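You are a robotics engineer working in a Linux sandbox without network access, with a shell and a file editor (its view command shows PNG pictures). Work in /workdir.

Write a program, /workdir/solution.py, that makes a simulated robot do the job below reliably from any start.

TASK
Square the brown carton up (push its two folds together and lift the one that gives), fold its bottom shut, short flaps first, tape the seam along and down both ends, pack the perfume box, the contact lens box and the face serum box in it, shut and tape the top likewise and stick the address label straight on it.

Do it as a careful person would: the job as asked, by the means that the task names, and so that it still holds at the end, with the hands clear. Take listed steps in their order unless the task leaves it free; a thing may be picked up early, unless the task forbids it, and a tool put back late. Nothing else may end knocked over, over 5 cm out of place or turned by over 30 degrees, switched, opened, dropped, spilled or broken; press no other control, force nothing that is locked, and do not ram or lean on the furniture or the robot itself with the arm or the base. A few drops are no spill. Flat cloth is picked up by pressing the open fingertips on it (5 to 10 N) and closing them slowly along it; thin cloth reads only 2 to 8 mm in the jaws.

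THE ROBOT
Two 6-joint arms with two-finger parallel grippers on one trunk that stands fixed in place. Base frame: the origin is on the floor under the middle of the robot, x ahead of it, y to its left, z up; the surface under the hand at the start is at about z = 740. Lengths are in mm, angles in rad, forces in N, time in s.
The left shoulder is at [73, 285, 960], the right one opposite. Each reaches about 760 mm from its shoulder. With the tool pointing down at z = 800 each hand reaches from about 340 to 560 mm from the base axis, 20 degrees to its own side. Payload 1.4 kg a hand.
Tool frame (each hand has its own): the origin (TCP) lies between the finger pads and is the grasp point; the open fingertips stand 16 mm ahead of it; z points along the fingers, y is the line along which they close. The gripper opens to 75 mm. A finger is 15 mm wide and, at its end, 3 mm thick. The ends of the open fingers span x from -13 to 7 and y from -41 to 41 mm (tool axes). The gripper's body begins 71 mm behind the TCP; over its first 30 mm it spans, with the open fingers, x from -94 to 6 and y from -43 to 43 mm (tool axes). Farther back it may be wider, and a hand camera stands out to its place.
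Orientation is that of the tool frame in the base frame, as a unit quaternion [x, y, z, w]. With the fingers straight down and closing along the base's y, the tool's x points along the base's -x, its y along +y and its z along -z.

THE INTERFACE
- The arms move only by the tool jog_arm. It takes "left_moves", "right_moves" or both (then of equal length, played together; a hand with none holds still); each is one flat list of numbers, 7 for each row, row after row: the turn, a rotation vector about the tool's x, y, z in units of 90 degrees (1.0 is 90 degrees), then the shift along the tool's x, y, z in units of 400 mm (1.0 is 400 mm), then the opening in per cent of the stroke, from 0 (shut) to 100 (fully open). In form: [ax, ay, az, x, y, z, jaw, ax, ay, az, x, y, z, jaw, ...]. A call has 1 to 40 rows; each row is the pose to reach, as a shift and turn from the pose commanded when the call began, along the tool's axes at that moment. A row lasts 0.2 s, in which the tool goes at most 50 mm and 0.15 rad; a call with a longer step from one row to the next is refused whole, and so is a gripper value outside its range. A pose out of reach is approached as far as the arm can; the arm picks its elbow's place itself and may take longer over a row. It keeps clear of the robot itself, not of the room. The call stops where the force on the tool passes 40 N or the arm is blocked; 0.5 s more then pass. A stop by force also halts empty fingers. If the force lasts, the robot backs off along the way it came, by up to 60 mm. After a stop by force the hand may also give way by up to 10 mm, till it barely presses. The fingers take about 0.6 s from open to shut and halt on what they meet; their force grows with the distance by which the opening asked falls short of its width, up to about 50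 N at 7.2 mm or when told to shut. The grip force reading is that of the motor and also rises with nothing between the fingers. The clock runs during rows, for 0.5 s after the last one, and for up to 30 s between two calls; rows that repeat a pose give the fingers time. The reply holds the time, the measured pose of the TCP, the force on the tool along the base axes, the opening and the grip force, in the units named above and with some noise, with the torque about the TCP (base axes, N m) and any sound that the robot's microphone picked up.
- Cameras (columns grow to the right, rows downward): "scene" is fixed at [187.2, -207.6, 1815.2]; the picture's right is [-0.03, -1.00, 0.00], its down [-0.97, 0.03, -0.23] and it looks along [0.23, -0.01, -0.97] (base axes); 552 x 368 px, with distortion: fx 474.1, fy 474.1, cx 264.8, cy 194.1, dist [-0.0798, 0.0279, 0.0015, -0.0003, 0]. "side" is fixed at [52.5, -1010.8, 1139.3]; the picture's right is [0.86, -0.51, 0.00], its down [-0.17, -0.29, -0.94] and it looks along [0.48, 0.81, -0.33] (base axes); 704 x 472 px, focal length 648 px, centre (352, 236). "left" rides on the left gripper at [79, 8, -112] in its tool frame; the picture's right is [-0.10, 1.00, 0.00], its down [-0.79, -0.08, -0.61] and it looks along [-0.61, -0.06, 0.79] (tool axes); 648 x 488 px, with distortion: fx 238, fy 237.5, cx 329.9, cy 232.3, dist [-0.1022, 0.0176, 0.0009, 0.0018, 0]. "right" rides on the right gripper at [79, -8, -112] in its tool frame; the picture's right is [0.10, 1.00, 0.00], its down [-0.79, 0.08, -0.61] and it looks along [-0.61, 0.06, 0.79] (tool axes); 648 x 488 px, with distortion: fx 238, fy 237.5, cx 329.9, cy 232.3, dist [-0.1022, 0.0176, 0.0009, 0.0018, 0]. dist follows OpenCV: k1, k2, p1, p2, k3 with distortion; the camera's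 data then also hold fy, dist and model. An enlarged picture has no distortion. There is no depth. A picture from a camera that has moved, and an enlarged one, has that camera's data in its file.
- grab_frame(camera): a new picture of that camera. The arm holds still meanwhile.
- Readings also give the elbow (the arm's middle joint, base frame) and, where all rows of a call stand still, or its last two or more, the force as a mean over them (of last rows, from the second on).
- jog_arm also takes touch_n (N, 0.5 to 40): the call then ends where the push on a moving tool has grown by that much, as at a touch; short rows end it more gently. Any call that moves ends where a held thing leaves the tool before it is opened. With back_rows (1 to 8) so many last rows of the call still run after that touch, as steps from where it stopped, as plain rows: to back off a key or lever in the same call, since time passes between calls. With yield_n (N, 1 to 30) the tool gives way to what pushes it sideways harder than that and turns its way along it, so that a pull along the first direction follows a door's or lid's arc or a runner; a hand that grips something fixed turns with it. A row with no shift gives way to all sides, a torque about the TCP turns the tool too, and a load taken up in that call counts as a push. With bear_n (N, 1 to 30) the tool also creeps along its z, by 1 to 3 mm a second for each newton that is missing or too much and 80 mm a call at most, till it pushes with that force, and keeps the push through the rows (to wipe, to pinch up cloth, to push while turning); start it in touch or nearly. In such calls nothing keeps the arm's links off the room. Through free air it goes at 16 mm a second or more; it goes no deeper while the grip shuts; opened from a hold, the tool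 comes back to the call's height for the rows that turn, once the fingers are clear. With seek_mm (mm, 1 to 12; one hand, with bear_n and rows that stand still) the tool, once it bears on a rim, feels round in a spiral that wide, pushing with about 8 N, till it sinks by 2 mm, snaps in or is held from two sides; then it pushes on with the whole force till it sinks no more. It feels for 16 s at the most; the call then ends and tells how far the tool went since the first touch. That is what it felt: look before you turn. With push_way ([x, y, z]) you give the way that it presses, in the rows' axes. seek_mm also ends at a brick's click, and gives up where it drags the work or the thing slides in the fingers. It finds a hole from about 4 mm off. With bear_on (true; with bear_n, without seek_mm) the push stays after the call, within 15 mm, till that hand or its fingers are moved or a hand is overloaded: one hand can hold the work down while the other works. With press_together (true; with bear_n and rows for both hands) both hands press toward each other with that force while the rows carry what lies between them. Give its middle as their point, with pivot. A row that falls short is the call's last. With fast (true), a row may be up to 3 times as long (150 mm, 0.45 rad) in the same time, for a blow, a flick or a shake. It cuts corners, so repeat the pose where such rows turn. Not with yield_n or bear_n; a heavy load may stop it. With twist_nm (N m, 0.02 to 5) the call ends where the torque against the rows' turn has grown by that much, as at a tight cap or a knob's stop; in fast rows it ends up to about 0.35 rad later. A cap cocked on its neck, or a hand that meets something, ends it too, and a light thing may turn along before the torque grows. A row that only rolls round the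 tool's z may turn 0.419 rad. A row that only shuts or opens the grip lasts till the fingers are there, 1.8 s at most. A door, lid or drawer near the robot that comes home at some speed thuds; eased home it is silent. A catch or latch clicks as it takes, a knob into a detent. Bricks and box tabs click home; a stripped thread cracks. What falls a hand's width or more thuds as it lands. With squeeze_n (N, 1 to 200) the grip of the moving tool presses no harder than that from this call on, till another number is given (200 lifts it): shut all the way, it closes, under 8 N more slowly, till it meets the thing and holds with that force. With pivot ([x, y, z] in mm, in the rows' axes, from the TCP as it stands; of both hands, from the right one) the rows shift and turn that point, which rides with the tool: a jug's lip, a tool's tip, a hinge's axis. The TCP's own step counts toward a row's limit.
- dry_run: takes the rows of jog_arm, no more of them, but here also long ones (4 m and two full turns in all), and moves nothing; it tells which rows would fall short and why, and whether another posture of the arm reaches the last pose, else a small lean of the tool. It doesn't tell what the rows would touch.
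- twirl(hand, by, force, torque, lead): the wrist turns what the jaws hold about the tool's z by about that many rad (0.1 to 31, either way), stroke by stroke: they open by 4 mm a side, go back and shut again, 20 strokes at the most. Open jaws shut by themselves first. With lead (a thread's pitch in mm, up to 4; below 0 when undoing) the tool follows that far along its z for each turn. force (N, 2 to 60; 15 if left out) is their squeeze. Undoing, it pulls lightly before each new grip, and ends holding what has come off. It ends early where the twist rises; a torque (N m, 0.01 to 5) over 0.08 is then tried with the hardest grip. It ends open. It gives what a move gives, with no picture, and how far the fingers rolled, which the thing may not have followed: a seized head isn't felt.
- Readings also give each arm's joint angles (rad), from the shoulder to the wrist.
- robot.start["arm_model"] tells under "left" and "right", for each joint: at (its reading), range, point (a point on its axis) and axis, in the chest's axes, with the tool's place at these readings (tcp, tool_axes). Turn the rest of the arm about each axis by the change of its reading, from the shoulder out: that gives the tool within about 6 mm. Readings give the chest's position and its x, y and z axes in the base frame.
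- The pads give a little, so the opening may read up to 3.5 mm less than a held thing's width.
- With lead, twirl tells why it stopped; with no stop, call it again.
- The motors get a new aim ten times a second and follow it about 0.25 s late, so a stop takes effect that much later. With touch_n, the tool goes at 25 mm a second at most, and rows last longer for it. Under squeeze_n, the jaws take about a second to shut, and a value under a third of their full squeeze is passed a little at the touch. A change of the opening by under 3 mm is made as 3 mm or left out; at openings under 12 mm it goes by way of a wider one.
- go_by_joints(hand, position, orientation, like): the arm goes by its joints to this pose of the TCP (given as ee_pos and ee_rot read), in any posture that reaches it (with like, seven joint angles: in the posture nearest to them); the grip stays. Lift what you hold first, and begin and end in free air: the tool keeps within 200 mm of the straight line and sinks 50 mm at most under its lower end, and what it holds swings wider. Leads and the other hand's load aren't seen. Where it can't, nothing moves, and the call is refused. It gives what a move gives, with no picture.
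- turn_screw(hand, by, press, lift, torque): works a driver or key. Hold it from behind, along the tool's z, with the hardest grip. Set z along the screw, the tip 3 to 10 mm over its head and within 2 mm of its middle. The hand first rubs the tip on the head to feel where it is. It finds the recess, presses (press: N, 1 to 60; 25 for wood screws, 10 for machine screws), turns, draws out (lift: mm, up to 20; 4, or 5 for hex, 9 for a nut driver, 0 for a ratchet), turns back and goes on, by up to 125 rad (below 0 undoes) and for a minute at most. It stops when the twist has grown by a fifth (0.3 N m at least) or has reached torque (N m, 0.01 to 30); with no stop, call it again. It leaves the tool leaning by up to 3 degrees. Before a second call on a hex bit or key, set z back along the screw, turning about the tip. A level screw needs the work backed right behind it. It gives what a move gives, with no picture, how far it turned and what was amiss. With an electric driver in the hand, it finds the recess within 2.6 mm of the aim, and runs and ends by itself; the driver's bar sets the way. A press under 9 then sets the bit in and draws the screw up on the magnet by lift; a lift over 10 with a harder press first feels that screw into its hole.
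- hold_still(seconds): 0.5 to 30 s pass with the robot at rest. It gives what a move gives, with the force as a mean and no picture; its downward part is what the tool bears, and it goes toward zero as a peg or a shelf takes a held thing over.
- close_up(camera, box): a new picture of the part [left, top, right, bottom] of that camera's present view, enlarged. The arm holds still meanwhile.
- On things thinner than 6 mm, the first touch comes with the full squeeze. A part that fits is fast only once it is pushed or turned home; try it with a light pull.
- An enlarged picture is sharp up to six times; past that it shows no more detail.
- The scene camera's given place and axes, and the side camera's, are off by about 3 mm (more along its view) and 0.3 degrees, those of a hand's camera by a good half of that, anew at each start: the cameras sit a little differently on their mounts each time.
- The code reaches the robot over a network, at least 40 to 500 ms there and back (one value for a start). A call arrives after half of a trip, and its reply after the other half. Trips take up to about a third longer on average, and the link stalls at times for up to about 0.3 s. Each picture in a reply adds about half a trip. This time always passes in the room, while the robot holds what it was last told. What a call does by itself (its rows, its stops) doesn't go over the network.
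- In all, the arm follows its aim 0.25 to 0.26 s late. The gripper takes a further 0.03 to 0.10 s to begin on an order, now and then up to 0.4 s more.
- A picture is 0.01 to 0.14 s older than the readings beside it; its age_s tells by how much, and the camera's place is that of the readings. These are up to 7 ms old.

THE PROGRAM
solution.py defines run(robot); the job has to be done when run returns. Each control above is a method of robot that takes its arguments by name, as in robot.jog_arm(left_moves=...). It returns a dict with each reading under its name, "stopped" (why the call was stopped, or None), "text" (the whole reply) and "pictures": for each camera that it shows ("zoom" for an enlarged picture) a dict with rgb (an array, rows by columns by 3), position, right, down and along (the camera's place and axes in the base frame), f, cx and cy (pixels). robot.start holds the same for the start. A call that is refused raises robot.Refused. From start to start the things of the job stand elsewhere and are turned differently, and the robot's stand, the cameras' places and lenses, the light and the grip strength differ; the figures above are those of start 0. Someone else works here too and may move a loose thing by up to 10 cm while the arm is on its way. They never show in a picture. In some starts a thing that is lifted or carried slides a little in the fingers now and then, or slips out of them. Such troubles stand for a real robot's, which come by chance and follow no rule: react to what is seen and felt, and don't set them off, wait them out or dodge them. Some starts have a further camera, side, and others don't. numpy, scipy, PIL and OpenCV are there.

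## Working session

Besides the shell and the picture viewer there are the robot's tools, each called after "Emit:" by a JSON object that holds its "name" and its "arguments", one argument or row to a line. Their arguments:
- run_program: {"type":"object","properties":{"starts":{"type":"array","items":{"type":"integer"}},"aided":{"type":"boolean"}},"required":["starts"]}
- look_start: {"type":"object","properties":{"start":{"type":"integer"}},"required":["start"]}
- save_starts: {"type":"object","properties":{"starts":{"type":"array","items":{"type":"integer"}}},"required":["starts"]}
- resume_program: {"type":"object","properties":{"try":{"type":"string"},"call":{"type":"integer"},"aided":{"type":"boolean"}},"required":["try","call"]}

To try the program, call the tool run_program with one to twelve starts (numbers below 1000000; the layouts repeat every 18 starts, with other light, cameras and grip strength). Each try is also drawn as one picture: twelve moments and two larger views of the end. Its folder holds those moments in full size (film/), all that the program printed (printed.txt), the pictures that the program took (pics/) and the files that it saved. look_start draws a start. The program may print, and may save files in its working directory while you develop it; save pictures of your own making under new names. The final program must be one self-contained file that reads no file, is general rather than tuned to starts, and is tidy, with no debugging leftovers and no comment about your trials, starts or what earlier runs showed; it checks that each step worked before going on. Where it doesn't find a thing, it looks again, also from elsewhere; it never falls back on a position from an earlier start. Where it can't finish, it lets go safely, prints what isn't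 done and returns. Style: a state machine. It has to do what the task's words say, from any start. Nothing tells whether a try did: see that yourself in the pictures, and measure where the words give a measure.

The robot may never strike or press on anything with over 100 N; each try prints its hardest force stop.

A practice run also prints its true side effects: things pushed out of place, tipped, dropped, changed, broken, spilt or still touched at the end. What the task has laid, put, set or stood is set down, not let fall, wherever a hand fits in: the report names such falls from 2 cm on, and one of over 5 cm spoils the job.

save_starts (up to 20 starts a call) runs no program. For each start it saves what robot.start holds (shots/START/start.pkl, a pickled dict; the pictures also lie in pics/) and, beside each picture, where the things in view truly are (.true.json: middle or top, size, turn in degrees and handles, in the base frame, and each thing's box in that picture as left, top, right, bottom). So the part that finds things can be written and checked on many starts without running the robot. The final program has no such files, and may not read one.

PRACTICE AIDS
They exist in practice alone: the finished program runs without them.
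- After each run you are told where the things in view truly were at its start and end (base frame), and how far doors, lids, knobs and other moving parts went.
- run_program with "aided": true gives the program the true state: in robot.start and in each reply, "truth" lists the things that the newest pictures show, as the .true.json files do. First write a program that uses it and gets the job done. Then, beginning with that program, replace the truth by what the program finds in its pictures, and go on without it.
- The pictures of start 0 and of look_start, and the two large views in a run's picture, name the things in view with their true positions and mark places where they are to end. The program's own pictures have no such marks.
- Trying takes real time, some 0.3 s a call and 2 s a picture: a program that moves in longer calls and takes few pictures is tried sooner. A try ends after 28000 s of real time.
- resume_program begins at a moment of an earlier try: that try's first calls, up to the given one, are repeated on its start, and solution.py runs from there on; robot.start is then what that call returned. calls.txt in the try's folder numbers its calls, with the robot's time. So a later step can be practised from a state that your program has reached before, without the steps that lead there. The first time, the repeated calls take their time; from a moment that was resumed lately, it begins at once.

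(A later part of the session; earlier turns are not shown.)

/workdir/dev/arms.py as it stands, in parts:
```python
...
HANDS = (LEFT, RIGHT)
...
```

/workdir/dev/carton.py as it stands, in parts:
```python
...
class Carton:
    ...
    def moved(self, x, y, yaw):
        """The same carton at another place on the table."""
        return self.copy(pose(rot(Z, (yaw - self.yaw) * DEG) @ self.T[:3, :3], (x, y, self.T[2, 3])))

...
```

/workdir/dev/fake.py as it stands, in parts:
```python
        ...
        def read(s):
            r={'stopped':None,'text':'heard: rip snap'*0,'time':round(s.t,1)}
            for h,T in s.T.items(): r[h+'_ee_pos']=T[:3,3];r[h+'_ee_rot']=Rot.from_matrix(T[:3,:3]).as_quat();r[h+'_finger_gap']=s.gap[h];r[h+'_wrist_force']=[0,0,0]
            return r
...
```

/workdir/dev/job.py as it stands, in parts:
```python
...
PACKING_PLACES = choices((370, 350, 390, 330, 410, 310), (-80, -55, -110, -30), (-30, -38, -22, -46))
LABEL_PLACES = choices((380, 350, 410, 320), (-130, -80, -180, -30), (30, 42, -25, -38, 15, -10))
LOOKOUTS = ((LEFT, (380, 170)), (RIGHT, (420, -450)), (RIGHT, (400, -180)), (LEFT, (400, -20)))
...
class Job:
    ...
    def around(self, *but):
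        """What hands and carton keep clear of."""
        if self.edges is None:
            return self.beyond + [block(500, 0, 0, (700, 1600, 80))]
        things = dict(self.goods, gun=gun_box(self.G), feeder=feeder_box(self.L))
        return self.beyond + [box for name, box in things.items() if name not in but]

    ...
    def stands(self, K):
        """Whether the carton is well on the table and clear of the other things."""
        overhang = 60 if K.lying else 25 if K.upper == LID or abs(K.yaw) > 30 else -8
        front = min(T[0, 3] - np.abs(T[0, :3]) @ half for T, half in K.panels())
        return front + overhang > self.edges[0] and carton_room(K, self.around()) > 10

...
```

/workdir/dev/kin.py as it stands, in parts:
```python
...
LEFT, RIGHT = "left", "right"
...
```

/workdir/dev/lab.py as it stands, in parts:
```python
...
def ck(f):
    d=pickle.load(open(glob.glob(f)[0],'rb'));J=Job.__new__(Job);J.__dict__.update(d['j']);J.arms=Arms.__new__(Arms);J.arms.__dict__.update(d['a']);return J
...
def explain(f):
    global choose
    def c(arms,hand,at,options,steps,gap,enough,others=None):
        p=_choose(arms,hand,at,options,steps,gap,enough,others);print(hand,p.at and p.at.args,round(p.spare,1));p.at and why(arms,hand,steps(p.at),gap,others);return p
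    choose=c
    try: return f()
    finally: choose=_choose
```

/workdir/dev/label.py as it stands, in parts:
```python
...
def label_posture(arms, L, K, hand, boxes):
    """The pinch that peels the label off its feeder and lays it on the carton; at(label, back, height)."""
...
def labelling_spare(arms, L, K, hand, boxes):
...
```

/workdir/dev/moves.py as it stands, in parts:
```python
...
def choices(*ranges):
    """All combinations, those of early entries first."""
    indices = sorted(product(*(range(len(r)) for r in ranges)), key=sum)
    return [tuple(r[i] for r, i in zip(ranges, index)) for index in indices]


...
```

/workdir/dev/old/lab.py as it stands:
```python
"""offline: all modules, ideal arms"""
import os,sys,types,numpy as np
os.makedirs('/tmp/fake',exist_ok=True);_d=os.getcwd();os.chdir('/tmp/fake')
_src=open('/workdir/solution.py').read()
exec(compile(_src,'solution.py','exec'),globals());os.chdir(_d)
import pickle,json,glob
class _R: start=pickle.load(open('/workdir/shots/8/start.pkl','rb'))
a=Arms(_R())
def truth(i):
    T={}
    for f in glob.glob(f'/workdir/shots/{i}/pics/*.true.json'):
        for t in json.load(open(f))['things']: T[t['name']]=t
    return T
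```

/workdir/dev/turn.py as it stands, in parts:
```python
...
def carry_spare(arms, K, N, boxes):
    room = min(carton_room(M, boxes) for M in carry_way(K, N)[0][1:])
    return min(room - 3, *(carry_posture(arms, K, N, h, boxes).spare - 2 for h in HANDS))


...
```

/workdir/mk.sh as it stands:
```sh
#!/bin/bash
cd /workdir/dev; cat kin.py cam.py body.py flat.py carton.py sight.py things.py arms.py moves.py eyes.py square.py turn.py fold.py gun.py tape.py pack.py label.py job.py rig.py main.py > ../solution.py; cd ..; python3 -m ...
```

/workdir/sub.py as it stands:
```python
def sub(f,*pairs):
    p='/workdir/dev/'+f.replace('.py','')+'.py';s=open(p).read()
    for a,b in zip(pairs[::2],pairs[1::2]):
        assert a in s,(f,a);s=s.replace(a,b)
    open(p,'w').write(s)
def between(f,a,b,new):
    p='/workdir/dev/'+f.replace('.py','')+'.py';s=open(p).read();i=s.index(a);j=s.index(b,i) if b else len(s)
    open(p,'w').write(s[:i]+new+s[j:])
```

```bash
cd /workdir; cat > /tmp/d1.py <<'E'
exec(open('/workdir/dev/lab.py').read())
for i,p,h in ((0,(350,-130,15),RIGHT),(0,(350,-180,-25),RIGHT),(5,(380,-130,30),LEFT),(9,(380,-130,30),LEFT)):
    J=ck(f'/tmp/fake{i}/peel_label*.ck');arms=J.arms;K=J.K;L=J.L;boxes=J.around('feeder')
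    print(i,p,[b[0][:2,3] for b in boxes]);explain(lambda:label_posture(arms,L,K.moved(*p),h,boxes))
E
python3 /tmp/d1.py | sed 's/array//g'
```

```text
0 (350, -130, 15) [([ 900.5, -210. ]), ([ 431., -640.])]
right ((30, 1),) -10.1
  0 reach 23 j2 avoid -9(box11,ball43) touch 72(box1,ball10) own 80 
  1 reach 44 j2 avoid -10(box2,ball26) touch 38(box0,ball0) own 113 
  2 reach 47 j5 avoid 85(box10,ball22) touch 131(box0,ball10) own 129 
  3 reach 22 j3 avoid 131(box5,ball55) touch 87(box10,ball10) own 90 
  4 reach 42 j3 avoid 99(box2,ball33) touch 2(box10,ball10) own 119 
  5 reach 20 j3 avoid 113(box3,ball55) touch 21(box1,ball10) own 120 
0 (350, -180, -25) [([ 900.5, -210. ]), ([ 431., -640.])]
right ((30, 1),) -9.0
  0 reach 23 j2 avoid -9(box11,ball43) touch 72(box1,ball10) own 80 
  1 reach 44 j2 avoid -9(box13,ball37) touch 38(box0,ball0) own 113 
  2 reach 47 j5 avoid 78(box10,ball18) touch 131(box0,ball10) own 129 
  3 reach 47 j2 avoid 53(box5,ball55) touch 87(box10,ball11) own 70 
  4 reach 31 j2 avoid 32(box3,ball55) touch 2(box10,ball10) own 54 
  5 reach 42 j2 avoid 23(box5,ball55) touch 21(box1,ball9) own 30 
5 (380, -130, 30) [([ 896.2, -210. ]), ([ 527., -564.])]
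left ((22, -1),) -5.4
  0 reach 0 j5 avoid -1(box12,ball55) touch 63(box1,ball4) own 128 
  1 reach 8 j5 avoid -1(box12,ball55) touch 41(box0,ball0) own 144 
  2 reach 8 j5 avoid 80(box10,ball11) touch 121(box0,ball0) own 149 
  3 reach 58 j5 avoid 106(box3,ball55) touch 78(box10,ball4) own 153 
  4 reach 54 j3 avoid 27(box3,ball55) touch -5(box10,ball1) own 136 
  5 reach 40 j2 avoid 20(box3,ball55) touch 7(box11,ball0) own 108 
9 (380, -130, 30) [([ 850., -210.]), ([ 430., -600.])]
left ((30, 1),) -10.4
  0 reach 63 j4 avoid -9(box13,ball34) touch 72(box1,ball9) own 207 
  1 reach 69 j4 avoid -10(box2,ball26) touch 38(box0,ball0) own 214 
  2 reach 69 j4 avoid 86(box10,ball23) touch 131(box0,ball10) own 222 
  3 reach 53 j5 avoid 96(box3,ball43) touch 87(box10,ball9) own 162 
  4 reach 53 j5 avoid 40(box3,ball43) touch 2(box10,ball10) own 141 
  5 reach 45 j2 avoid 20(box3,ball43) touch 21(box3,ball10) own 114 
```

```bash
cd /workdir; cat > /tmp/d1.py <<'E'
exec(open('/workdir/dev/lab.py').read())
import sys
for i in map(int,sys.argv[1:]):
    J=ck(f'/tmp/fake{i}/peel_label*.ck');arms=J.arms;K=J.K;L=J.L;boxes=J.around('feeder')
    rows=[]
    for p in product((290,320,350,380,410,440),(-330,-290,-250,-210,-170,-30,0,30,60),(-38,-25,-10,5,18,30,42)):
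        N=K.moved(*p)
        if J.stands(N):
            sp=[labelling_spare(arms,L,N,h,boxes) for h in HANDS]
            if max(sp)>-2: rows.append((*p,'LR'[np.argmax(sp)],round(max(sp)),round(carry_spare(arms,N,N,J.around()))))
    print(i,' '.join(','.join(map(str,r)) for r in rows if r[-1]>-3))
E
export OMP_NUM_THREADS=1; python3 /tmp/d1.py 0 > /tmp/o1 & python3 /tmp/d1.py 5 9; wait; cat /tmp/o1
```

```text
5 290,-330,-10,L,2,6 290,-330,5,L,1,6 290,-330,18,L,1,6 290,-290,-10,L,1,6 290,-290,5,L,1,6 290,-290,18,L,1,6 290,-250,-10,L,0,6 290,-250,5,L,1,6 290,-250,18,L,1,6 290,-210,5,L,1,6 290,-210,18,L,0,6 320,-330,-10,L,1,6 320,-330,5,L,5,6 320,-330,18,L,4,6 320,-330,30,L,1,6 320,-290,-10,L,-1,6 320,-290,5,L,5,6 320,-290,18,L,4,6 320,-290,30,L,1,6 320,-250,5,L,5,6 320,-250,18,L,4,6 320,-250,30,L,1,6 320,-250,42,L,1,6 320,-210,5,L,4,6 320,-210,42,L,1,6 350,-330,-10,L,-1,6 350,-330,5,L,5,6 350,-330,18,L,5,6 350,-330,30,L,5,6 350,-290,5,L,5,6 350,-290,18,L,5,6 350,-290,30,L,5,6 350,-290,42,L,5,3 350,-250,5,L,5,6 350,-250,18,L,5,6 350,-250,30,L,5,6 350,-250,42,L,5,6 350,-210,5,L,3,6 350,-210,18,L,0,6 380,-330,5,L,5,6 380,-330,18,L,5,6 380,-330,30,L,5,4 380,-290,5,L,5,6 380,-290,18,L,5,6 380,-290,30,L,5,6 380,-250,5,L,5,6 380,-250,18,L,5,6 380,-250,30,L,5,6 380,-250,42,L,5,6 380,-210,5,L,5,6 410,-330,5,L,5,6 410,-330,18,L,5,6 410,-290,5,L,5,6 410,-290,18,L,5,6 410,-290,30,L,5,6 410,-250,5,L,5,6 410,-250,18,L,5,6 410,-250,30,L,5,6 410,-210,5,L,2,6 410,-210,18,L,3,6 440,-330,5,L,4,6 440,-330,18,L,1,6 440,-290,5,L,5,6 440,-290,18,L,5,6 440,-250,5,L,3,6 440,-250,18,L,5,6 440,-250,30,L,5,6 440,-210,5,L,1,6 440,-210,18,L,5,6 440,-210,30,L,5,6
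9 290,-330,-10,L,2,6 290,-330,5,L,1,6 290,-290,-10,L,1,6 290,-290,5,L,1,6 290,-250,-10,R,2,6 290,-250,5,R,2,6 320,-330,-10,L,1,6 320,-330,5,L,5,6 320,-330,18,L,4,6 320,-330,30,L,1,6 320,-290,-10,L,-1,6 320,-290,5,L,5,6 320,-290,18,L,4,6 320,-290,30,L,1,6 320,-250,-10,R,2,6 320,-250,5,L,-1,6 320,-250,42,L,1,6 350,-330,-10,L,-1,6 350,-330,5,L,5,6 350,-330,18,L,5,6 350,-330,30,L,5,6 350,-290,5,L,5,6 350,-290,18,L,5,6 350,-290,30,L,5,6 350,-290,42,L,5,3 350,-250,5,L,1,6 380,-330,5,L,5,6 380,-330,18,L,5,6 380,-330,30,L,5,4 380,-290,5,L,5,6 380,-290,18,L,5,6 380,-290,30,L,5,6 380,-250,5,L,3,6 410,-330,5,L,5,6 410,-330,18,L,5,6 410,-290,5,L,5,6 410,-290,18,L,5,6 410,-290,30,L,5,6 410,-250,5,L,5,6 410,-250,18,L,1,6 440,-330,5,L,4,6 440,-330,18,L,1,6 440,-290,5,L,5,6 440,-290,18,L,5,6 440,-250,5,L,3,6 440,-250,18,L,5,6 440,-250,30,L,2,1
0 290,-30,18,R,5,6 290,0,-10,R,5,6 290,0,5,R,5,6 290,0,18,R,5,6 290,30,-25,R,2,6 290,30,-10,R,5,6 290,30,5,R,5,6 290,30,18,R,5,6 290,60,-25,R,5,6 290,60,-10,R,5,6 290,60,5,R,5,6 290,60,18,R,5,6 320,0,-25,R,4,6 320,0,-10,R,4,6 320,0,5,R,5,6 320,0,18,R,5,6 320,0,30,R,5,6 320,0,42,R,2,6 320,30,-38,R,4,6 320,30,-25,R,5,6 320,30,-10,R,5,6 320,30,5,R,5,6 320,30,18,R,5,6 320,30,30,R,5,6 320,30,42,R,5,2 320,60,-38,R,5,6 320,60,-25,R,5,6 320,60,-10,R,5,6 320,60,5,R,5,6 320,60,18,R,5,6 320,60,30,R,5,6 320,60,42,R,5,2 350,0,-38,R,2,6 350,0,5,R,1,6 350,0,18,R,5,6 350,30,-38,R,5,6 350,30,-25,R,5,6 350,30,-10,R,5,6 350,30,5,R,5,6 350,60,-38,R,5,6 350,60,-25,R,5,6 350,60,-10,R,5,6 350,60,5,R,5,6 350,60,18,R,5,6 350,60,30,R,5,6 380,30,-38,R,5,6 380,30,-25,R,5,6 380,30,-10,R,5,6 380,60,-38,R,5,6 380,60,-25,R,5,6 380,60,-10,R,5,6 380,60,30,R,5,6 410,60,-38,R,5,6 410,60,-25,R,5,6
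```

```bash
cd /workdir; python3 - <<'E'
from sub import *
sub('job','LABEL_PLACES = choices((380, 350, 410, 320), (-130, -80, -180, -30), (30, 42, -25, -38, 15, -10))','LABEL_PLACES = choices((380, 350, 410, 320), (-150, -260, 20, -300), (28, 15, 5, 42, -10))')
E
./mk.sh; OMP_NUM_THREADS=1 python3 dev/fake.py | cut -c1-300
```

```text
0 cpu 19 sim 1203 
1 cpu 29 sim 1190 aside face serum box [385. 305.] -1.4 | aside face serum box [385. 305.] -1.8
2 cpu 17 sim 1141 
3 cpu 21 sim 1155 
4 cpu 18 sim 1121 
5 cpu 25 sim 1144 
6 cpu 18 sim 1080 aside contact lens box [330. 215.] -0.8
7 cpu 18 sim 1157 
8 cpu 17 sim 1047 
9 cpu 16 sim 1154 aside face serum box [440. 170.] -1.2
10 cpu 19 sim 1138 
11 cpu 18 sim 1122 
12 cpu 24 sim 1141 
13 cpu 14 sim 1108 
14 cpu 16 sim 1167 
15 cpu 17 sim 1173 
16 cpu 17 sim 1115 
17 cpu 16 sim 1170 
```

Emit:
{"name": "run_program", "arguments": {
  "starts": [0,1,3,5,9,17],
  "aided": true
}}

```text
start 0: the program ran to its end; ended at 413 s after 240 calls; force stops 0; side effects: none; picture: runs/079_start0/film.png
truly, at the start (base frame, mm): brown carton middle [452.0, -280.0, 742.0], turned -75.0 degrees; perfume box middle [316.0, 31.0, 758.0], turned -53.0 degrees; brown carton inside top [409.0, -292.0, 818.0], turned -75.0 degrees; contact lens box middle [225.0, -164.0, 753.0], turned 95.0 degrees; face serum box middle [253.0, 154.0, 757.0], turned -68.0 degrees; address label middle [507.0, -85.0, 815.0], turned -71.0 degrees; brown carton left bottom flap middle [362.0, -273.0, 748.0], turned to 0.0 degrees (shut 90.0, open 0.0); brown carton front bottom flap middle [366.0, -303.0, 742.0], turned to 0.1 degrees (shut 90.0, open 0.0); brown carton left wall middle [444.0, -251.0, 748.0], turned to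 2.0 degrees (shut 90.0, open 0.0); brown carton back bottom flap middle [405.0, -448.0, 751.0], turned to 0.0 degrees (shut 90.0, open 0.0); brown carton right bottom flap middle [417.0, -476.0, 744.0], turned to -0.0 degrees (shut 90.0, open 0.0); label feeder middle [539.0, -74.0, 777.0], turned -71.0 degrees; brown carton back wall middle [491.0, -425.0, 751.0], turned to 178.0 degrees (shut 90.0, open 0.0); brown carton left top flap middle [526.0, -229.0, 748.0], turned to 0.0 degrees (shut 90.0, open 0.0); brown carton front top flap middle [538.0, -257.0, 742.0], turned to 0.0 degrees (shut 90.0, open 0.0); brown carton back top flap middle [577.0, -402.0, 751.0], turned to -0.1 degrees (shut 90.0, open 0.0)
truly, at the end (base frame, mm): brown carton middle [344.0, -210.0, 742.0], turned -86.0 degrees; perfume box middle [339.0, 260.0, 758.0], turned 1.0 degrees; brown carton inside top [300.0, -213.0, 818.0], turned -86.0 degrees; contact lens box middle [391.0, 166.0, 753.0], turned -179.0 degrees; face serum box middle [253.0, 154.0, 757.0], turned -68.0 degrees; address label middle [507.0, -85.0, 815.0], turned -71.0 degrees; brown carton right bottom flap middle [271.0, -396.0, 744.0], turned to -0.0 degrees (shut 90.0, open 0.0); brown carton back bottom flap middle [266.0, -366.0, 751.0], turned to 0.0 degrees (shut 90.0, open 0.0); red tape gun middle [433.0, -645.0, 769.0], turned 19.0 degrees; brown carton right wall middle [356.0, -390.0, 744.0], turned to 2.0 degrees (shut 90.0, open 0.0); brown carton back wall middle [354.0, -360.0, 751.0], turned to 178.0 degrees (shut 90.0, open 0.0); folded pyjama top middle [370.0, 847.0, 771.0], turned -89.0 degrees; folded pyjama top middle [361.0, 850.0, 750.0], turned -91.0 degrees; brown carton right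 top flap middle [441.0, -385.0, 744.0], turned to -0.0 degrees (shut 90.0, open 0.0); brown carton back top flap middle [443.0, -354.0, 751.0], turned to -0.1 degrees (shut 90.0, open 0.0)
truly, parts that move: brown carton left bottom flap turns from 90 (shut) to 0 (open) degrees: 0 at the start, 0 to 0 on the way, 0 at the end; brown carton front bottom flap turns from 90 (shut) to 0 (open) degrees: 0.1 at the start, 0.1 to 0.1 on the way, 0.1 at the end; brown carton left wall turns from 90 (shut) to 0 (open) degrees: 2 at the start, 2 to 2 on the way, 2 at the end; brown carton back bottom flap turns from 90 (shut) to 0 (open) degrees: 0 at the start, 0 to 0 on the way, 0 at the end; brown carton right bottom flap turns from 90 (shut) to 0 (open) degrees: -0 at the start, -0 to -0 on the way, -0 at the end; brown carton back wall turns from 90 (shut) to 0 (open) degrees: 178 at the start, 178 to 178 on the way, 178 at the end; brown carton left top flap turns from 90 (shut) to 0 (open) degrees: 0 at the start, 0 to 0 on the way, 0 at the end; brown carton front top flap turns from 90 (shut) to 0 (open) degrees: 0 at the start, 0 to 0 on the way, 0 at the end
lay_ready: I didn't manage to slide the carton
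Not done: taping the bottom, packing the face serum box, packing the contact lens box, packing the perfume box, taping the top, the label

start 1: the program ran to its end; ended at 1477 s after 811 calls; force stops 0; side effects: none; picture: runs/079_start1/film.png
truly, at the start (base frame, mm): brown carton middle [529.0, -151.0, 742.0], turned -72.0 degrees; perfume box middle [381.0, 36.0, 758.0], turned -178.0 degrees; brown carton inside top [486.0, -165.0, 818.0], turned -72.0 degrees; contact lens box middle [420.0, 220.0, 753.0], turned 142.0 degrees; face serum box middle [490.0, 38.0, 757.0], turned 33.0 degrees; address label middle [618.0, 68.0, 815.0], turned -68.0 degrees; brown carton left bottom flap middle [439.0, -149.0, 748.0], turned to 0.0 degrees (shut 90.0, open 0.0); brown carton front bottom flap middle [444.0, -179.0, 742.0], turned to 0.0 degrees (shut 90.0, open 0.0); brown carton left wall middle [520.0, -123.0, 748.0], turned to 2.0 degrees (shut 90.0, open 0.0); brown carton back bottom flap middle [490.0, -321.0, 751.0], turned to 0.0 degrees (shut 90.0, open 0.0); brown carton right bottom flap middle [503.0, -349.0, 744.0], turned to -0.0 degrees (shut 90.0, open 0.0); brown carton left top flap middle [601.0, -97.0, 748.0], turned to 0.0 degrees (shut 90.0, open 0.0); brown carton back wall middle [575.0, -294.0, 751.0], turned to 178.0 degrees (shut 90.0, open 0.0); brown carton front top flap middle [613.0, -124.0, 742.0], turned to 0.0 degrees (shut 90.0, open 0.0); brown carton right wall middle [584.0, -323.0, 744.0], turned to 2.0 degrees (shut 90.0, open 0.0); brown carton back top flap middle [659.0, -267.0, 751.0], turned to 0.0 degrees (shut 90.0, open 0.0)
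truly, at the end (base frame, mm): brown carton middle [481.0, -94.0, 792.0], turned -48.0 degrees; perfume box middle [431.0, -143.0, 765.0], turned -48.0 degrees; brown carton inside top [424.0, -145.0, 748.0], turned -48.0 degrees; contact lens box middle [392.0, -189.0, 760.0], turned -48.0 degrees; face serum box middle [468.0, -110.0, 764.0], turned 132.0 degrees; address label middle [394.0, -174.0, 845.0], turned -139.0 degrees; red tape gun middle [529.0, -546.0, 769.0], turned 10.0 degrees
truly, parts that move: brown carton left bottom flap turns from 90 (shut) to 0 (open) degrees: 0 at the start, 0 to 139.9 on the way, 89.7 at the end; brown carton front bottom flap turns from 90 (shut) to 0 (open) degrees: 0 at the start, -26 to 90.3 on the way, 90 at the end; brown carton left wall turns from 90 (shut) to 0 (open) degrees: 2 at the start, 2 to 135 on the way, 89 at the end; brown carton back bottom flap turns from 90 (shut) to 0 (open) degrees: 0 at the start, -20.7 to 90.3 on the way, 90 at the end; brown carton right bottom flap turns from 90 (shut) to 0 (open) degrees: -0 at the start, -0 to 144.5 on the way, 89.7 at the end; brown carton left top flap turns from 90 (shut) to 0 (open) degrees: 0 at the start, 0 to 139.1 on the way, 89.9 at the end; brown carton back wall turns from 90 (shut) to 0 (open) degrees: 178 at the start, 45 to 178 on the way, 91 at the end; brown carton front top flap turns from 90 (shut) to 0 (open) degrees: 0 at the start, -19.2 to 90.3 on the way, 90.2 at the end

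start 3: the program ran to its end; ended at 1556 s after 830 calls; force stops 0; side effects: none; picture: runs/079_start3/film.png
truly, at the start (base frame, mm): brown carton middle [489.0, -87.0, 742.0], turned -63.0 degrees; perfume box middle [467.0, 170.0, 758.0], turned 47.0 degrees; brown carton inside top [449.0, -108.0, 818.0], turned -63.0 degrees; contact lens box middle [400.0, 319.0, 753.0], turned -66.0 degrees; face serum box middle [590.0, 282.0, 757.0], turned 6.0 degrees; address label middle [602.0, 121.0, 815.0], turned -67.0 degrees; brown carton left bottom flap middle [400.0, -99.0, 748.0], turned to 0.0 degrees (shut 90.0, open 0.0); brown carton front bottom flap middle [410.0, -128.0, 742.0], turned to 0.0 degrees (shut 90.0, open 0.0); brown carton left wall middle [475.0, -60.0, 748.0], turned to 2.0 degrees (shut 90.0, open 0.0); brown carton back bottom flap middle [479.0, -261.0, 751.0], turned to 0.0 degrees (shut 90.0, open 0.0); brown carton left top flap middle [550.0, -21.0, 748.0], turned to 0.0 degrees (shut 90.0, open 0.0); brown carton right bottom flap middle [496.0, -286.0, 744.0], turned to -0.0 degrees (shut 90.0, open 0.0); brown carton front top flap middle [568.0, -46.0, 742.0], turned to 0.0 degrees (shut 90.0, open 0.0); brown carton back wall middle [558.0, -220.0, 751.0], turned to 178.0 degrees (shut 90.0, open 0.0); brown carton right wall middle [572.0, -247.0, 744.0], turned to 2.0 degrees (shut 90.0, open 0.0); brown carton back top flap middle [637.0, -179.0, 751.0], turned to 0.0 degrees (shut 90.0, open 0.0)
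truly, at the end (base frame, mm): brown carton middle [441.0, -80.0, 792.0], turned -49.0 degrees; perfume box middle [394.0, -127.0, 765.0], turned 128.0 degrees; brown carton inside top [383.0, -131.0, 748.0], turned -49.0 degrees; contact lens box middle [347.0, -170.0, 760.0], turned 131.0 degrees; face serum box middle [433.0, -100.0, 764.0], turned -49.0 degrees; address label middle [359.0, -163.0, 845.0], turned -139.0 degrees
truly, parts that move: brown carton left bottom flap turns from 90 (shut) to 0 (open) degrees: 0 at the start, 0 to 139.9 on the way, 89.7 at the end; brown carton front bottom flap turns from 90 (shut) to 0 (open) degrees: 0 at the start, -25.9 to 90.3 on the way, 90 at the end; brown carton left wall turns from 90 (shut) to 0 (open) degrees: 2 at the start, 2 to 135 on the way, 88.9 at the end; brown carton back bottom flap turns from 90 (shut) to 0 (open) degrees: 0 at the start, -19.2 to 90.3 on the way, 90 at the end; brown carton left top flap turns from 90 (shut) to 0 (open) degrees: 0 at the start, 0 to 141.8 on the way, 89.9 at the end; brown carton right bottom flap turns from 90 (shut) to 0 (open) degrees: -0 at the start, -0 to 145.8 on the way, 89.7 at the end; brown carton front top flap turns from 90 (shut) to 0 (open) degrees: 0 at the start, -25 to 90.3 on the way, 90.2 at the end; brown carton back wall turns from 90 (shut) to 0 (open) degrees: 178 at the start, 45 to 178 on the way, 91.1 at the end
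pack: the carton has been moved

start 5: the program ran to its end; ended at 123 s after 88 calls; force stops 0; side effects: lp carton back is still touched; lp carton left bottom is still touched; picture: runs/079_start5/film.png
truly, at the start (base frame, mm): perfume box middle [390.0, 8.0, 758.0], turned -28.0 degrees; brown carton inside top [440.0, -177.0, 818.0], turned -110.0 degrees; contact lens box middle [523.0, 156.0, 753.0], turned 92.0 degrees; face serum box middle [328.0, 189.0, 757.0], turned -17.0 degrees; address label middle [508.0, 10.0, 815.0], turned -90.0 degrees; brown carton front bottom flap middle [398.0, -162.0, 742.0], turned to 0.0 degrees (shut 90.0, open 0.0); brown carton left bottom flap middle [412.0, -135.0, 748.0], turned to 0.0 degrees (shut 90.0, open 0.0); brown carton back bottom flap middle [347.0, -303.0, 751.0], turned to 0.0 degrees (shut 90.0, open 0.0); brown carton left wall middle [492.0, -164.0, 748.0], turned to 2.0 degrees (shut 90.0, open 0.0); brown carton right bottom flap middle [340.0, -333.0, 744.0], turned to -0.0 degrees (shut 90.0, open 0.0); brown carton back wall middle [430.0, -333.0, 751.0], turned to 178.0 degrees (shut 90.0, open 0.0); brown carton right wall middle [420.0, -362.0, 744.0], turned to 2.0 degrees (shut 90.0, open 0.0); brown carton left top flap middle [572.0, -193.0, 748.0], turned to 0.0 degrees (shut 90.0, open 0.0); brown carton front top flap middle [565.0, -223.0, 742.0], turned to 0.0 degrees (shut 90.0, open 0.0); brown carton back top flap middle [514.0, -364.0, 751.0], turned to 0.0 degrees (shut 90.0, open 0.0); brown carton right top flap middle [500.0, -391.0, 744.0], turned to -0.0 degrees (shut 90.0, open 0.0)
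truly, at the end (base frame, mm): brown carton middle [380.0, -186.0, 742.0], turned -87.0 degrees; perfume box middle [328.0, 297.0, 758.0], turned 1.0 degrees; brown carton inside top [336.0, -188.0, 818.0], turned -87.0 degrees; contact lens box middle [523.0, 156.0, 753.0], turned 92.0 degrees; face serum box middle [328.0, 189.0, 757.0], turned -17.0 degrees; address label middle [508.0, 10.0, 815.0], turned -90.0 degrees; brown carton left bottom flap middle [294.0, -160.0, 748.0], turned to 0.3 degrees (shut 90.0, open 0.0); brown carton front bottom flap middle [291.0, -190.0, 742.0], turned to 0.0 degrees (shut 90.0, open 0.0); brown carton back wall middle [387.0, -336.0, 751.0], turned to 178.0 degrees (shut 90.0, open 0.0); brown carton left wall middle [379.0, -156.0, 748.0], turned to 2.0 degrees (shut 90.0, open 0.0); brown carton right wall middle [389.0, -366.0, 744.0], turned to 2.0 degrees (shut 90.0, open 0.0); brown carton back top flap middle [476.0, -332.0, 751.0], turned to 0.0 degrees (shut 90.0, open 0.0); brown carton back bottom flap middle [298.0, -340.0, 751.0], turned to 0.0 degrees (shut 90.0, open 0.0); brown carton right top flap middle [473.0, -362.0, 744.0], turned to -0.0 degrees (shut 90.0, open 0.0); brown carton right bottom flap middle [304.0, -370.0, 744.0], turned to -0.0 degrees (shut 90.0, open 0.0); brown carton front top flap middle [469.0, -182.0, 742.0], turned to 0.0 degrees (shut 90.0, open 0.0)
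truly, parts that move: brown carton front bottom flap turns from 90 (shut) to 0 (open) degrees: 0 at the start, 0 to 0 on the way, 0 at the end; brown carton left bottom flap turns from 90 (shut) to 0 (open) degrees: 0 at the start, 0 to 0.3 on the way, 0.3 at the end; brown carton back bottom flap turns from 90 (shut) to 0 (open) degrees: 0 at the start, 0 to 0 on the way, 0 at the end; brown carton left wall turns from 90 (shut) to 0 (open) degrees: 2 at the start, 2 to 2 on the way, 2 at the end; brown carton right bottom flap turns from 90 (shut) to 0 (open) degrees: -0 at the start, -0 to -0 on the way, -0 at the end; brown carton back wall turns from 90 (shut) to 0 (open) degrees: 178 at the start, 178 to 178 on the way, 178 at the end; brown carton right wall turns from 90 (shut) to 0 (open) degrees: 2 at the start, 2 to 2 on the way, 2 at the end; brown carton left top flap turns from 90 (shut) to 0 (open) degrees: 0 at the start, 0 to 0 on the way, 0 at the end
lay_ready: an arm fell short of its way
Not done: taping the bottom, packing the face serum box, packing the contact lens box, packing the perfume box, taping the top, the label

start 9: the program ran to its end; ended at 404 s after 202 calls; force stops 1, the hardest at 41 N; side effects: lp carton front bottom is still touched; picture: runs/079_start9/film.png
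truly, at the start (base frame, mm): brown carton middle [379.0, -207.0, 742.0], turned -80.0 degrees; perfume box middle [392.0, 32.0, 758.0], turned -9.0 degrees; brown carton inside top [335.0, -214.0, 818.0], turned -80.0 degrees; contact lens box middle [308.0, 148.0, 753.0], turned 18.0 degrees; face serum box middle [498.0, 141.0, 757.0], turned -77.0 degrees; address label middle [508.0, -18.0, 815.0], turned -83.0 degrees; brown carton left bottom flap middle [290.0, -192.0, 748.0], turned to 0.0 degrees (shut 90.0, open 0.0); brown carton front bottom flap middle [292.0, -222.0, 742.0], turned to 0.0 degrees (shut 90.0, open 0.0); brown carton left wall middle [374.0, -177.0, 748.0], turned to 2.0 degrees (shut 90.0, open 0.0); brown carton back bottom flap middle [317.0, -370.0, 751.0], turned to 0.0 degrees (shut 90.0, open 0.0); brown carton back wall middle [405.0, -354.0, 751.0], turned to 178.0 degrees (shut 90.0, open 0.0); brown carton right bottom flap middle [327.0, -398.0, 744.0], turned to -0.0 degrees (shut 90.0, open 0.0); brown carton left top flap middle [458.0, -162.0, 748.0], turned to 0.0 degrees (shut 90.0, open 0.0); brown carton front top flap middle [467.0, -191.0, 742.0], turned to 0.0 degrees (shut 90.0, open 0.0); brown carton right wall middle [410.0, -384.0, 744.0], turned to 2.0 degrees (shut 90.0, open 0.0); brown carton back top flap middle [493.0, -339.0, 751.0], turned to 0.0 degrees (shut 90.0, open 0.0)
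truly, at the end (base frame, mm): brown carton middle [238.0, -92.0, 809.0], turned -88.0 degrees; perfume box middle [326.0, 256.0, 758.0], turned 1.0 degrees; brown carton inside top [243.0, -92.0, 897.0], turned -88.0 degrees; contact lens box middle [308.0, 148.0, 753.0], turned 18.0 degrees; face serum box middle [498.0, 141.0, 757.0], turned -77.0 degrees; address label middle [509.0, -18.0, 815.0], turned -83.0 degrees; red tape gun middle [483.0, -603.0, 769.0], turned 18.0 degrees; brown carton right bottom flap middle [213.0, -206.0, 919.0], turned to -0.0 degrees (shut 90.0, open 0.0); brown carton right wall middle [285.0, -203.0, 873.0], turned to 85.0 degrees (shut 90.0, open 0.0)
truly, parts that move: brown carton left bottom flap turns from 90 (shut) to 0 (open) degrees: 0 at the start, -0.3 to 0.4 on the way, -0.3 at the end; brown carton front bottom flap turns from 90 (shut) to 0 (open) degrees: 0 at the start, 0 to 0.5 on the way, 0.5 at the end; brown carton left wall turns from 90 (shut) to 0 (open) degrees: 2 at the start, 2 to 135 on the way, 89.6 at the end; brown carton back bottom flap turns from 90 (shut) to 0 (open) degrees: 0 at the start, -16.4 to 0 on the way, -4.4 at the end; brown carton back wall turns from 90 (shut) to 0 (open) degrees: 178 at the start, 45 to 178 on the way, 90.4 at the end; brown carton right bottom flap turns from 90 (shut) to 0 (open) degrees: -0 at the start, -0 to -0 on the way, -0 at the end; brown carton left top flap turns from 90 (shut) to 0 (open) degrees: 0 at the start, 0 to 3.5 on the way, 3.5 at the end; brown carton front top flap turns from 90 (shut) to 0 (open) degrees: 0 at the start, 0 to 5.6 on the way, 1.4 at the end
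stand_up: I can't make out how the carton stands
Not done: taping the bottom, packing the face serum box, packing the contact lens box, packing the perfume box, taping the top, the label

start 17: the program ran to its end; ended at 257 s after 340 calls; force stops 0; side effects: none; picture: runs/079_start17/film.png
truly, at the start (base frame, mm): brown carton middle [449.0, -274.0, 742.0], turned -55.0 degrees; perfume box middle [331.0, -109.0, 758.0], turned 164.0 degrees; brown carton inside top [412.0, -299.0, 818.0], turned -55.0 degrees; contact lens box middle [344.0, 150.0, 753.0], turned 179.0 degrees; face serum box middle [427.0, -47.0, 757.0], turned 95.0 degrees; address label middle [533.0, -17.0, 815.0], turned -108.0 degrees; brown carton left bottom flap middle [362.0, -298.0, 748.0], turned to 0.0 degrees (shut 90.0, open 0.0); brown carton front bottom flap middle [376.0, -325.0, 742.0], turned to 0.1 degrees (shut 90.0, open 0.0); brown carton left wall middle [432.0, -249.0, 748.0], turned to 2.0 degrees (shut 90.0, open 0.0); brown carton back bottom flap middle [462.0, -448.0, 751.0], turned to 0.0 degrees (shut 90.0, open 0.0); brown carton left top flap middle [502.0, -201.0, 748.0], turned to 0.0 degrees (shut 90.0, open 0.0); brown carton front top flap middle [522.0, -223.0, 742.0], turned to 0.0 degrees (shut 90.0, open 0.0); brown carton back wall middle [535.0, -397.0, 751.0], turned to 178.0 degrees (shut 90.0, open 0.0); brown carton right bottom flap middle [482.0, -470.0, 744.0], turned to -0.0 degrees (shut 90.0, open 0.0); brown carton back top flap middle [608.0, -347.0, 751.0], turned to -0.1 degrees (shut 90.0, open 0.0); label feeder middle [565.0, -28.0, 777.0], turned -108.0 degrees
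truly, at the end (base frame, mm): brown carton middle [449.0, -274.0, 742.0], turned -55.0 degrees; perfume box middle [440.0, 171.0, 758.0], turned 90.0 degrees; brown carton inside top [412.0, -299.0, 818.0], turned -55.0 degrees; contact lens box middle [344.0, 150.0, 753.0], turned 179.0 degrees; face serum box middle [326.0, 213.0, 757.0], turned -179.0 degrees; address label middle [533.0, -17.0, 815.0], turned -108.0 degrees; red tape gun middle [476.0, -696.0, 769.0], turned 12.0 degrees; brown carton back bottom flap middle [462.0, -448.0, 751.0], turned to 0.0 degrees (shut 90.0, open 0.0); folded pyjama top middle [420.0, 847.0, 771.0], turned -89.0 degrees; brown carton right bottom flap middle [482.0, -470.0, 744.0], turned to -0.0 degrees (shut 90.0, open 0.0); brown carton front bottom flap middle [376.0, -325.0, 742.0], turned to 0.1 degrees (shut 90.0, open 0.0); folded pyjama top middle [412.0, 850.0, 750.0], turned -91.0 degrees; brown carton left bottom flap middle [362.0, -298.0, 748.0], turned to 0.0 degrees (shut 90.0, open 0.0)
truly, parts that move: brown carton left bottom flap turns from 90 (shut) to 0 (open) degrees: 0 at the start, 0 to 0 on the way, 0 at the end; brown carton front bottom flap turns from 90 (shut) to 0 (open) degrees: 0.1 at the start, 0.1 to 0.1 on the way, 0.1 at the end; brown carton left wall turns from 90 (shut) to 0 (open) degrees: 2 at the start, 2 to 2 on the way, 2 at the end; brown carton back bottom flap turns from 90 (shut) to 0 (open) degrees: 0 at the start, 0 to 0 on the way, 0 at the end; brown carton left top flap turns from 90 (shut) to 0 (open) degrees: 0 at the start, 0 to 0 on the way, 0 at the end; brown carton front top flap turns from 90 (shut) to 0 (open) degrees: 0 at the start, 0 to 0 on the way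, 0 at the end; brown carton back wall turns from 90 (shut) to 0 (open) degrees: 178 at the start, 178 to 178 on the way, 178 at the end; brown carton right bottom flap turns from 90 (shut) to 0 (open) degrees: -0 at the start, -0 to -0 on the way, -0 at the end
clear_table: no room to move the tape gun
clear_table: no room to move the tape gun
clear_table: no room to move the tape gun
clear_table: no room to move the tape gun
clear_table: no room to move the tape gun
clear_table: no room to move the tape gun
clear_table: no room to move the tape gun
clear_table: no room to move the tape gun
clear_table: no room to move the tape gun
clear_table: no room to move the tape gun
clear_table: no room to move the tape gun
clear_table: no room to move the tape gun
clear_table: no room to move the tape gun
clear_table: no room to move the tape gun
clear_table: no room to move the tape gun
clear_table: no room to move the tape gun
clear_table: no room to move the tape gun
clear_table: no room to move the tape gun
clear_table: no room to move the tape gun
clear_table: no room to move the tape gun
clear_table: no room to move the tape gun
clear_table: no room to move the tape gun
Not done: taping the bottom, packing the face serum box, packing the contact lens box, packing the perfume box, taping the top, the label
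```

```bash
cd /workdir; cat v.py | head -30; for s in 0 5; do echo == $s; grep -v "good\|gripped\|calibrat" runs/079_start$s/log.txt | cut -c1-190 | head -48; done
```

```text
#!/usr/bin/env python3
# v.py [run] [cols] [width] [pattern]: montage of saved v*.png of a run + log
import sys,glob,cv2,numpy as np
runs=sorted(glob.glob('/workdir/runs/*'))
r=runs[-1] if len(sys.argv)<2 or sys.argv[1]=='-' else glob.glob(f'/workdir/runs/{sys.argv[1]}_*')[0]
n=int(sys.argv[2]) if len(sys.argv)>2 else 3
w=int(sys.argv[3]) if len(sys.argv)>3 else 480
fs=sorted(glob.glob(r+'/v'+(sys.argv[4] if len(sys.argv)>4 else '')+'*.png'))
if not fs: cv2.imwrite('/tmp/a.png',np.zeros((8,8,3),np.uint8))
if fs:
    ims=[cv2.resize(cv2.imread(f),(w,w*2//3),interpolation=cv2.INTER_AREA) for f in fs]
    ims=[(255*(i/255.)**0.75).astype(np.uint8) for i in ims]
    ims+=[np.zeros_like(ims[0])]*(-len(ims)%n)
    cv2.imwrite('/tmp/a.png',np.vstack([np.hstack(ims[i:i+n]) for i in range(0,len(ims),n)]))
if len(sys.argv)<=4: print(r);print(open(r+'/log.txt').read())
== 0
find_flat n=0 t=0 cpu=1
  . flat [ 443.4 -281.6] 15.4 0.74
  . flat [ 443.5 -281.6] 15.4 0.74
  . flat [ 443.5 -281.5] 15.3 0.72
  . flat [ 443.2 -281.6] 15.4 0.67
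clear_table n=50 t=80 cpu=8
  . aside contact lens box [385. 170.] 4
clear_table n=66 t=119 cpu=9
  . aside perfume box [330. 260.] 4
clear_table n=82 t=149 cpu=9
  . gun goal 10.0 [  0. -25.] 6
  . gun [ 433.2 -615.1] 0.68
lay_ready n=99 t=176 cpu=10
  . flat [ 443.4 -281.5] 15.4 0.69
  . place 350 -275 L yaw 8 skew 2 [0 0 0 0] 4.2
  . slid [ 1.9 -2.8 -4.1] [-1.4  2.7  2.7]
lay_ready n=124 t=219 cpu=11
  . flat [ 338.7 -214.1] 2.4 0.74
  . place 350 -275 L yaw 8 skew 2 [0 0 0 0] 5.9
  . slid [ 2.3 -2.6 -5.4] [-2.1 -1.2  2.6]
lay_ready n=151 t=264 cpu=13
  . flat [ 337.9 -212.5] 3.2 0.74
  . place 350 -275 L yaw 8 skew 2 [0 0 0 0] 5.9
  . slid [ 1.3 -2.9 -5.2] [-1.2 -0.9  2.4]
lay_ready n=178 t=309 cpu=15
  . flat [ 337.9 -212.3] 3.3 0.79
  . place 350 -275 L yaw 8 skew 2 [0 0 0 0] 5.9
  . slid [ 1.5 -3.2 -5.5] [-2.6 -2.3  2.7]
lay_ready n=205 t=354 cpu=17
  . flat [ 338. -212.] 3.3 0.71
  . place 350 -275 L yaw 8 skew 2 [0 0 0 0] 5.9
  . slid [ 0.5 -2.9 -5.3] [-2.7 -2.6  2.6]
lay_ready n=232 t=399 cpu=19
  . flat [ 338.1 -211.5] 3.6 0.78
!! lay_ready I didn't manage to slide the carton ['attempt'] 236
  . TROUBLE lay_ready I didn't manage to slide the carton
END 408.2 taping the bottom, packing the face serum box, packing the contact lens box, packing the perfume box, taping the top, the label
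== 5
find_flat n=0 t=0 cpu=1
  . flat [ 478.6 -191.5] -19.8 0.8
  . flat [ 478.6 -191.5] -19.8 0.82
  . flat [ 478.6 -191.6] -19.8 0.85
clear_table n=49 t=62 cpu=7
  . aside perfume box [330. 305.] 4
clear_table n=65 t=90 cpu=8
  . flat [ 478.6 -191.5] -19.8 0.84
  . place 380 -210 L yaw 16 skew 2 [0 0 0 0] 0.4
   TEXT[81] left hand out of reach, approached as far as the arm can: row 3 (row 3: the arm would meet the robot's body; short by 13.0 mm and 0.052 rad)
!! lay_ready an arm fell short of its way ['slide', 'follow', 'play'] 81
  . TROUBLE lay_ready an arm fell short of its way
   TEXT[84] left hand out of reach, approached as far as the arm can: row 1 (row 1: the arm would meet the robot's body; short by 4.0 mm and 0.0 rad)
   TEXT[85] left hand out of reach, approached as far as the arm can: row 1 (row 1: the arm would meet the robot's body; short by 4.0 mm and 0.0 rad)
   TEXT[86] left hand out of reach, approached as far as the arm can: row 1 (row 1: the arm would meet the robot's body; short by 5.0 mm and 0.0 rad)
END 122.4 taping the bottom, packing the face serum box, packing the contact lens box, packing the perfume box, taping the top, the label
```

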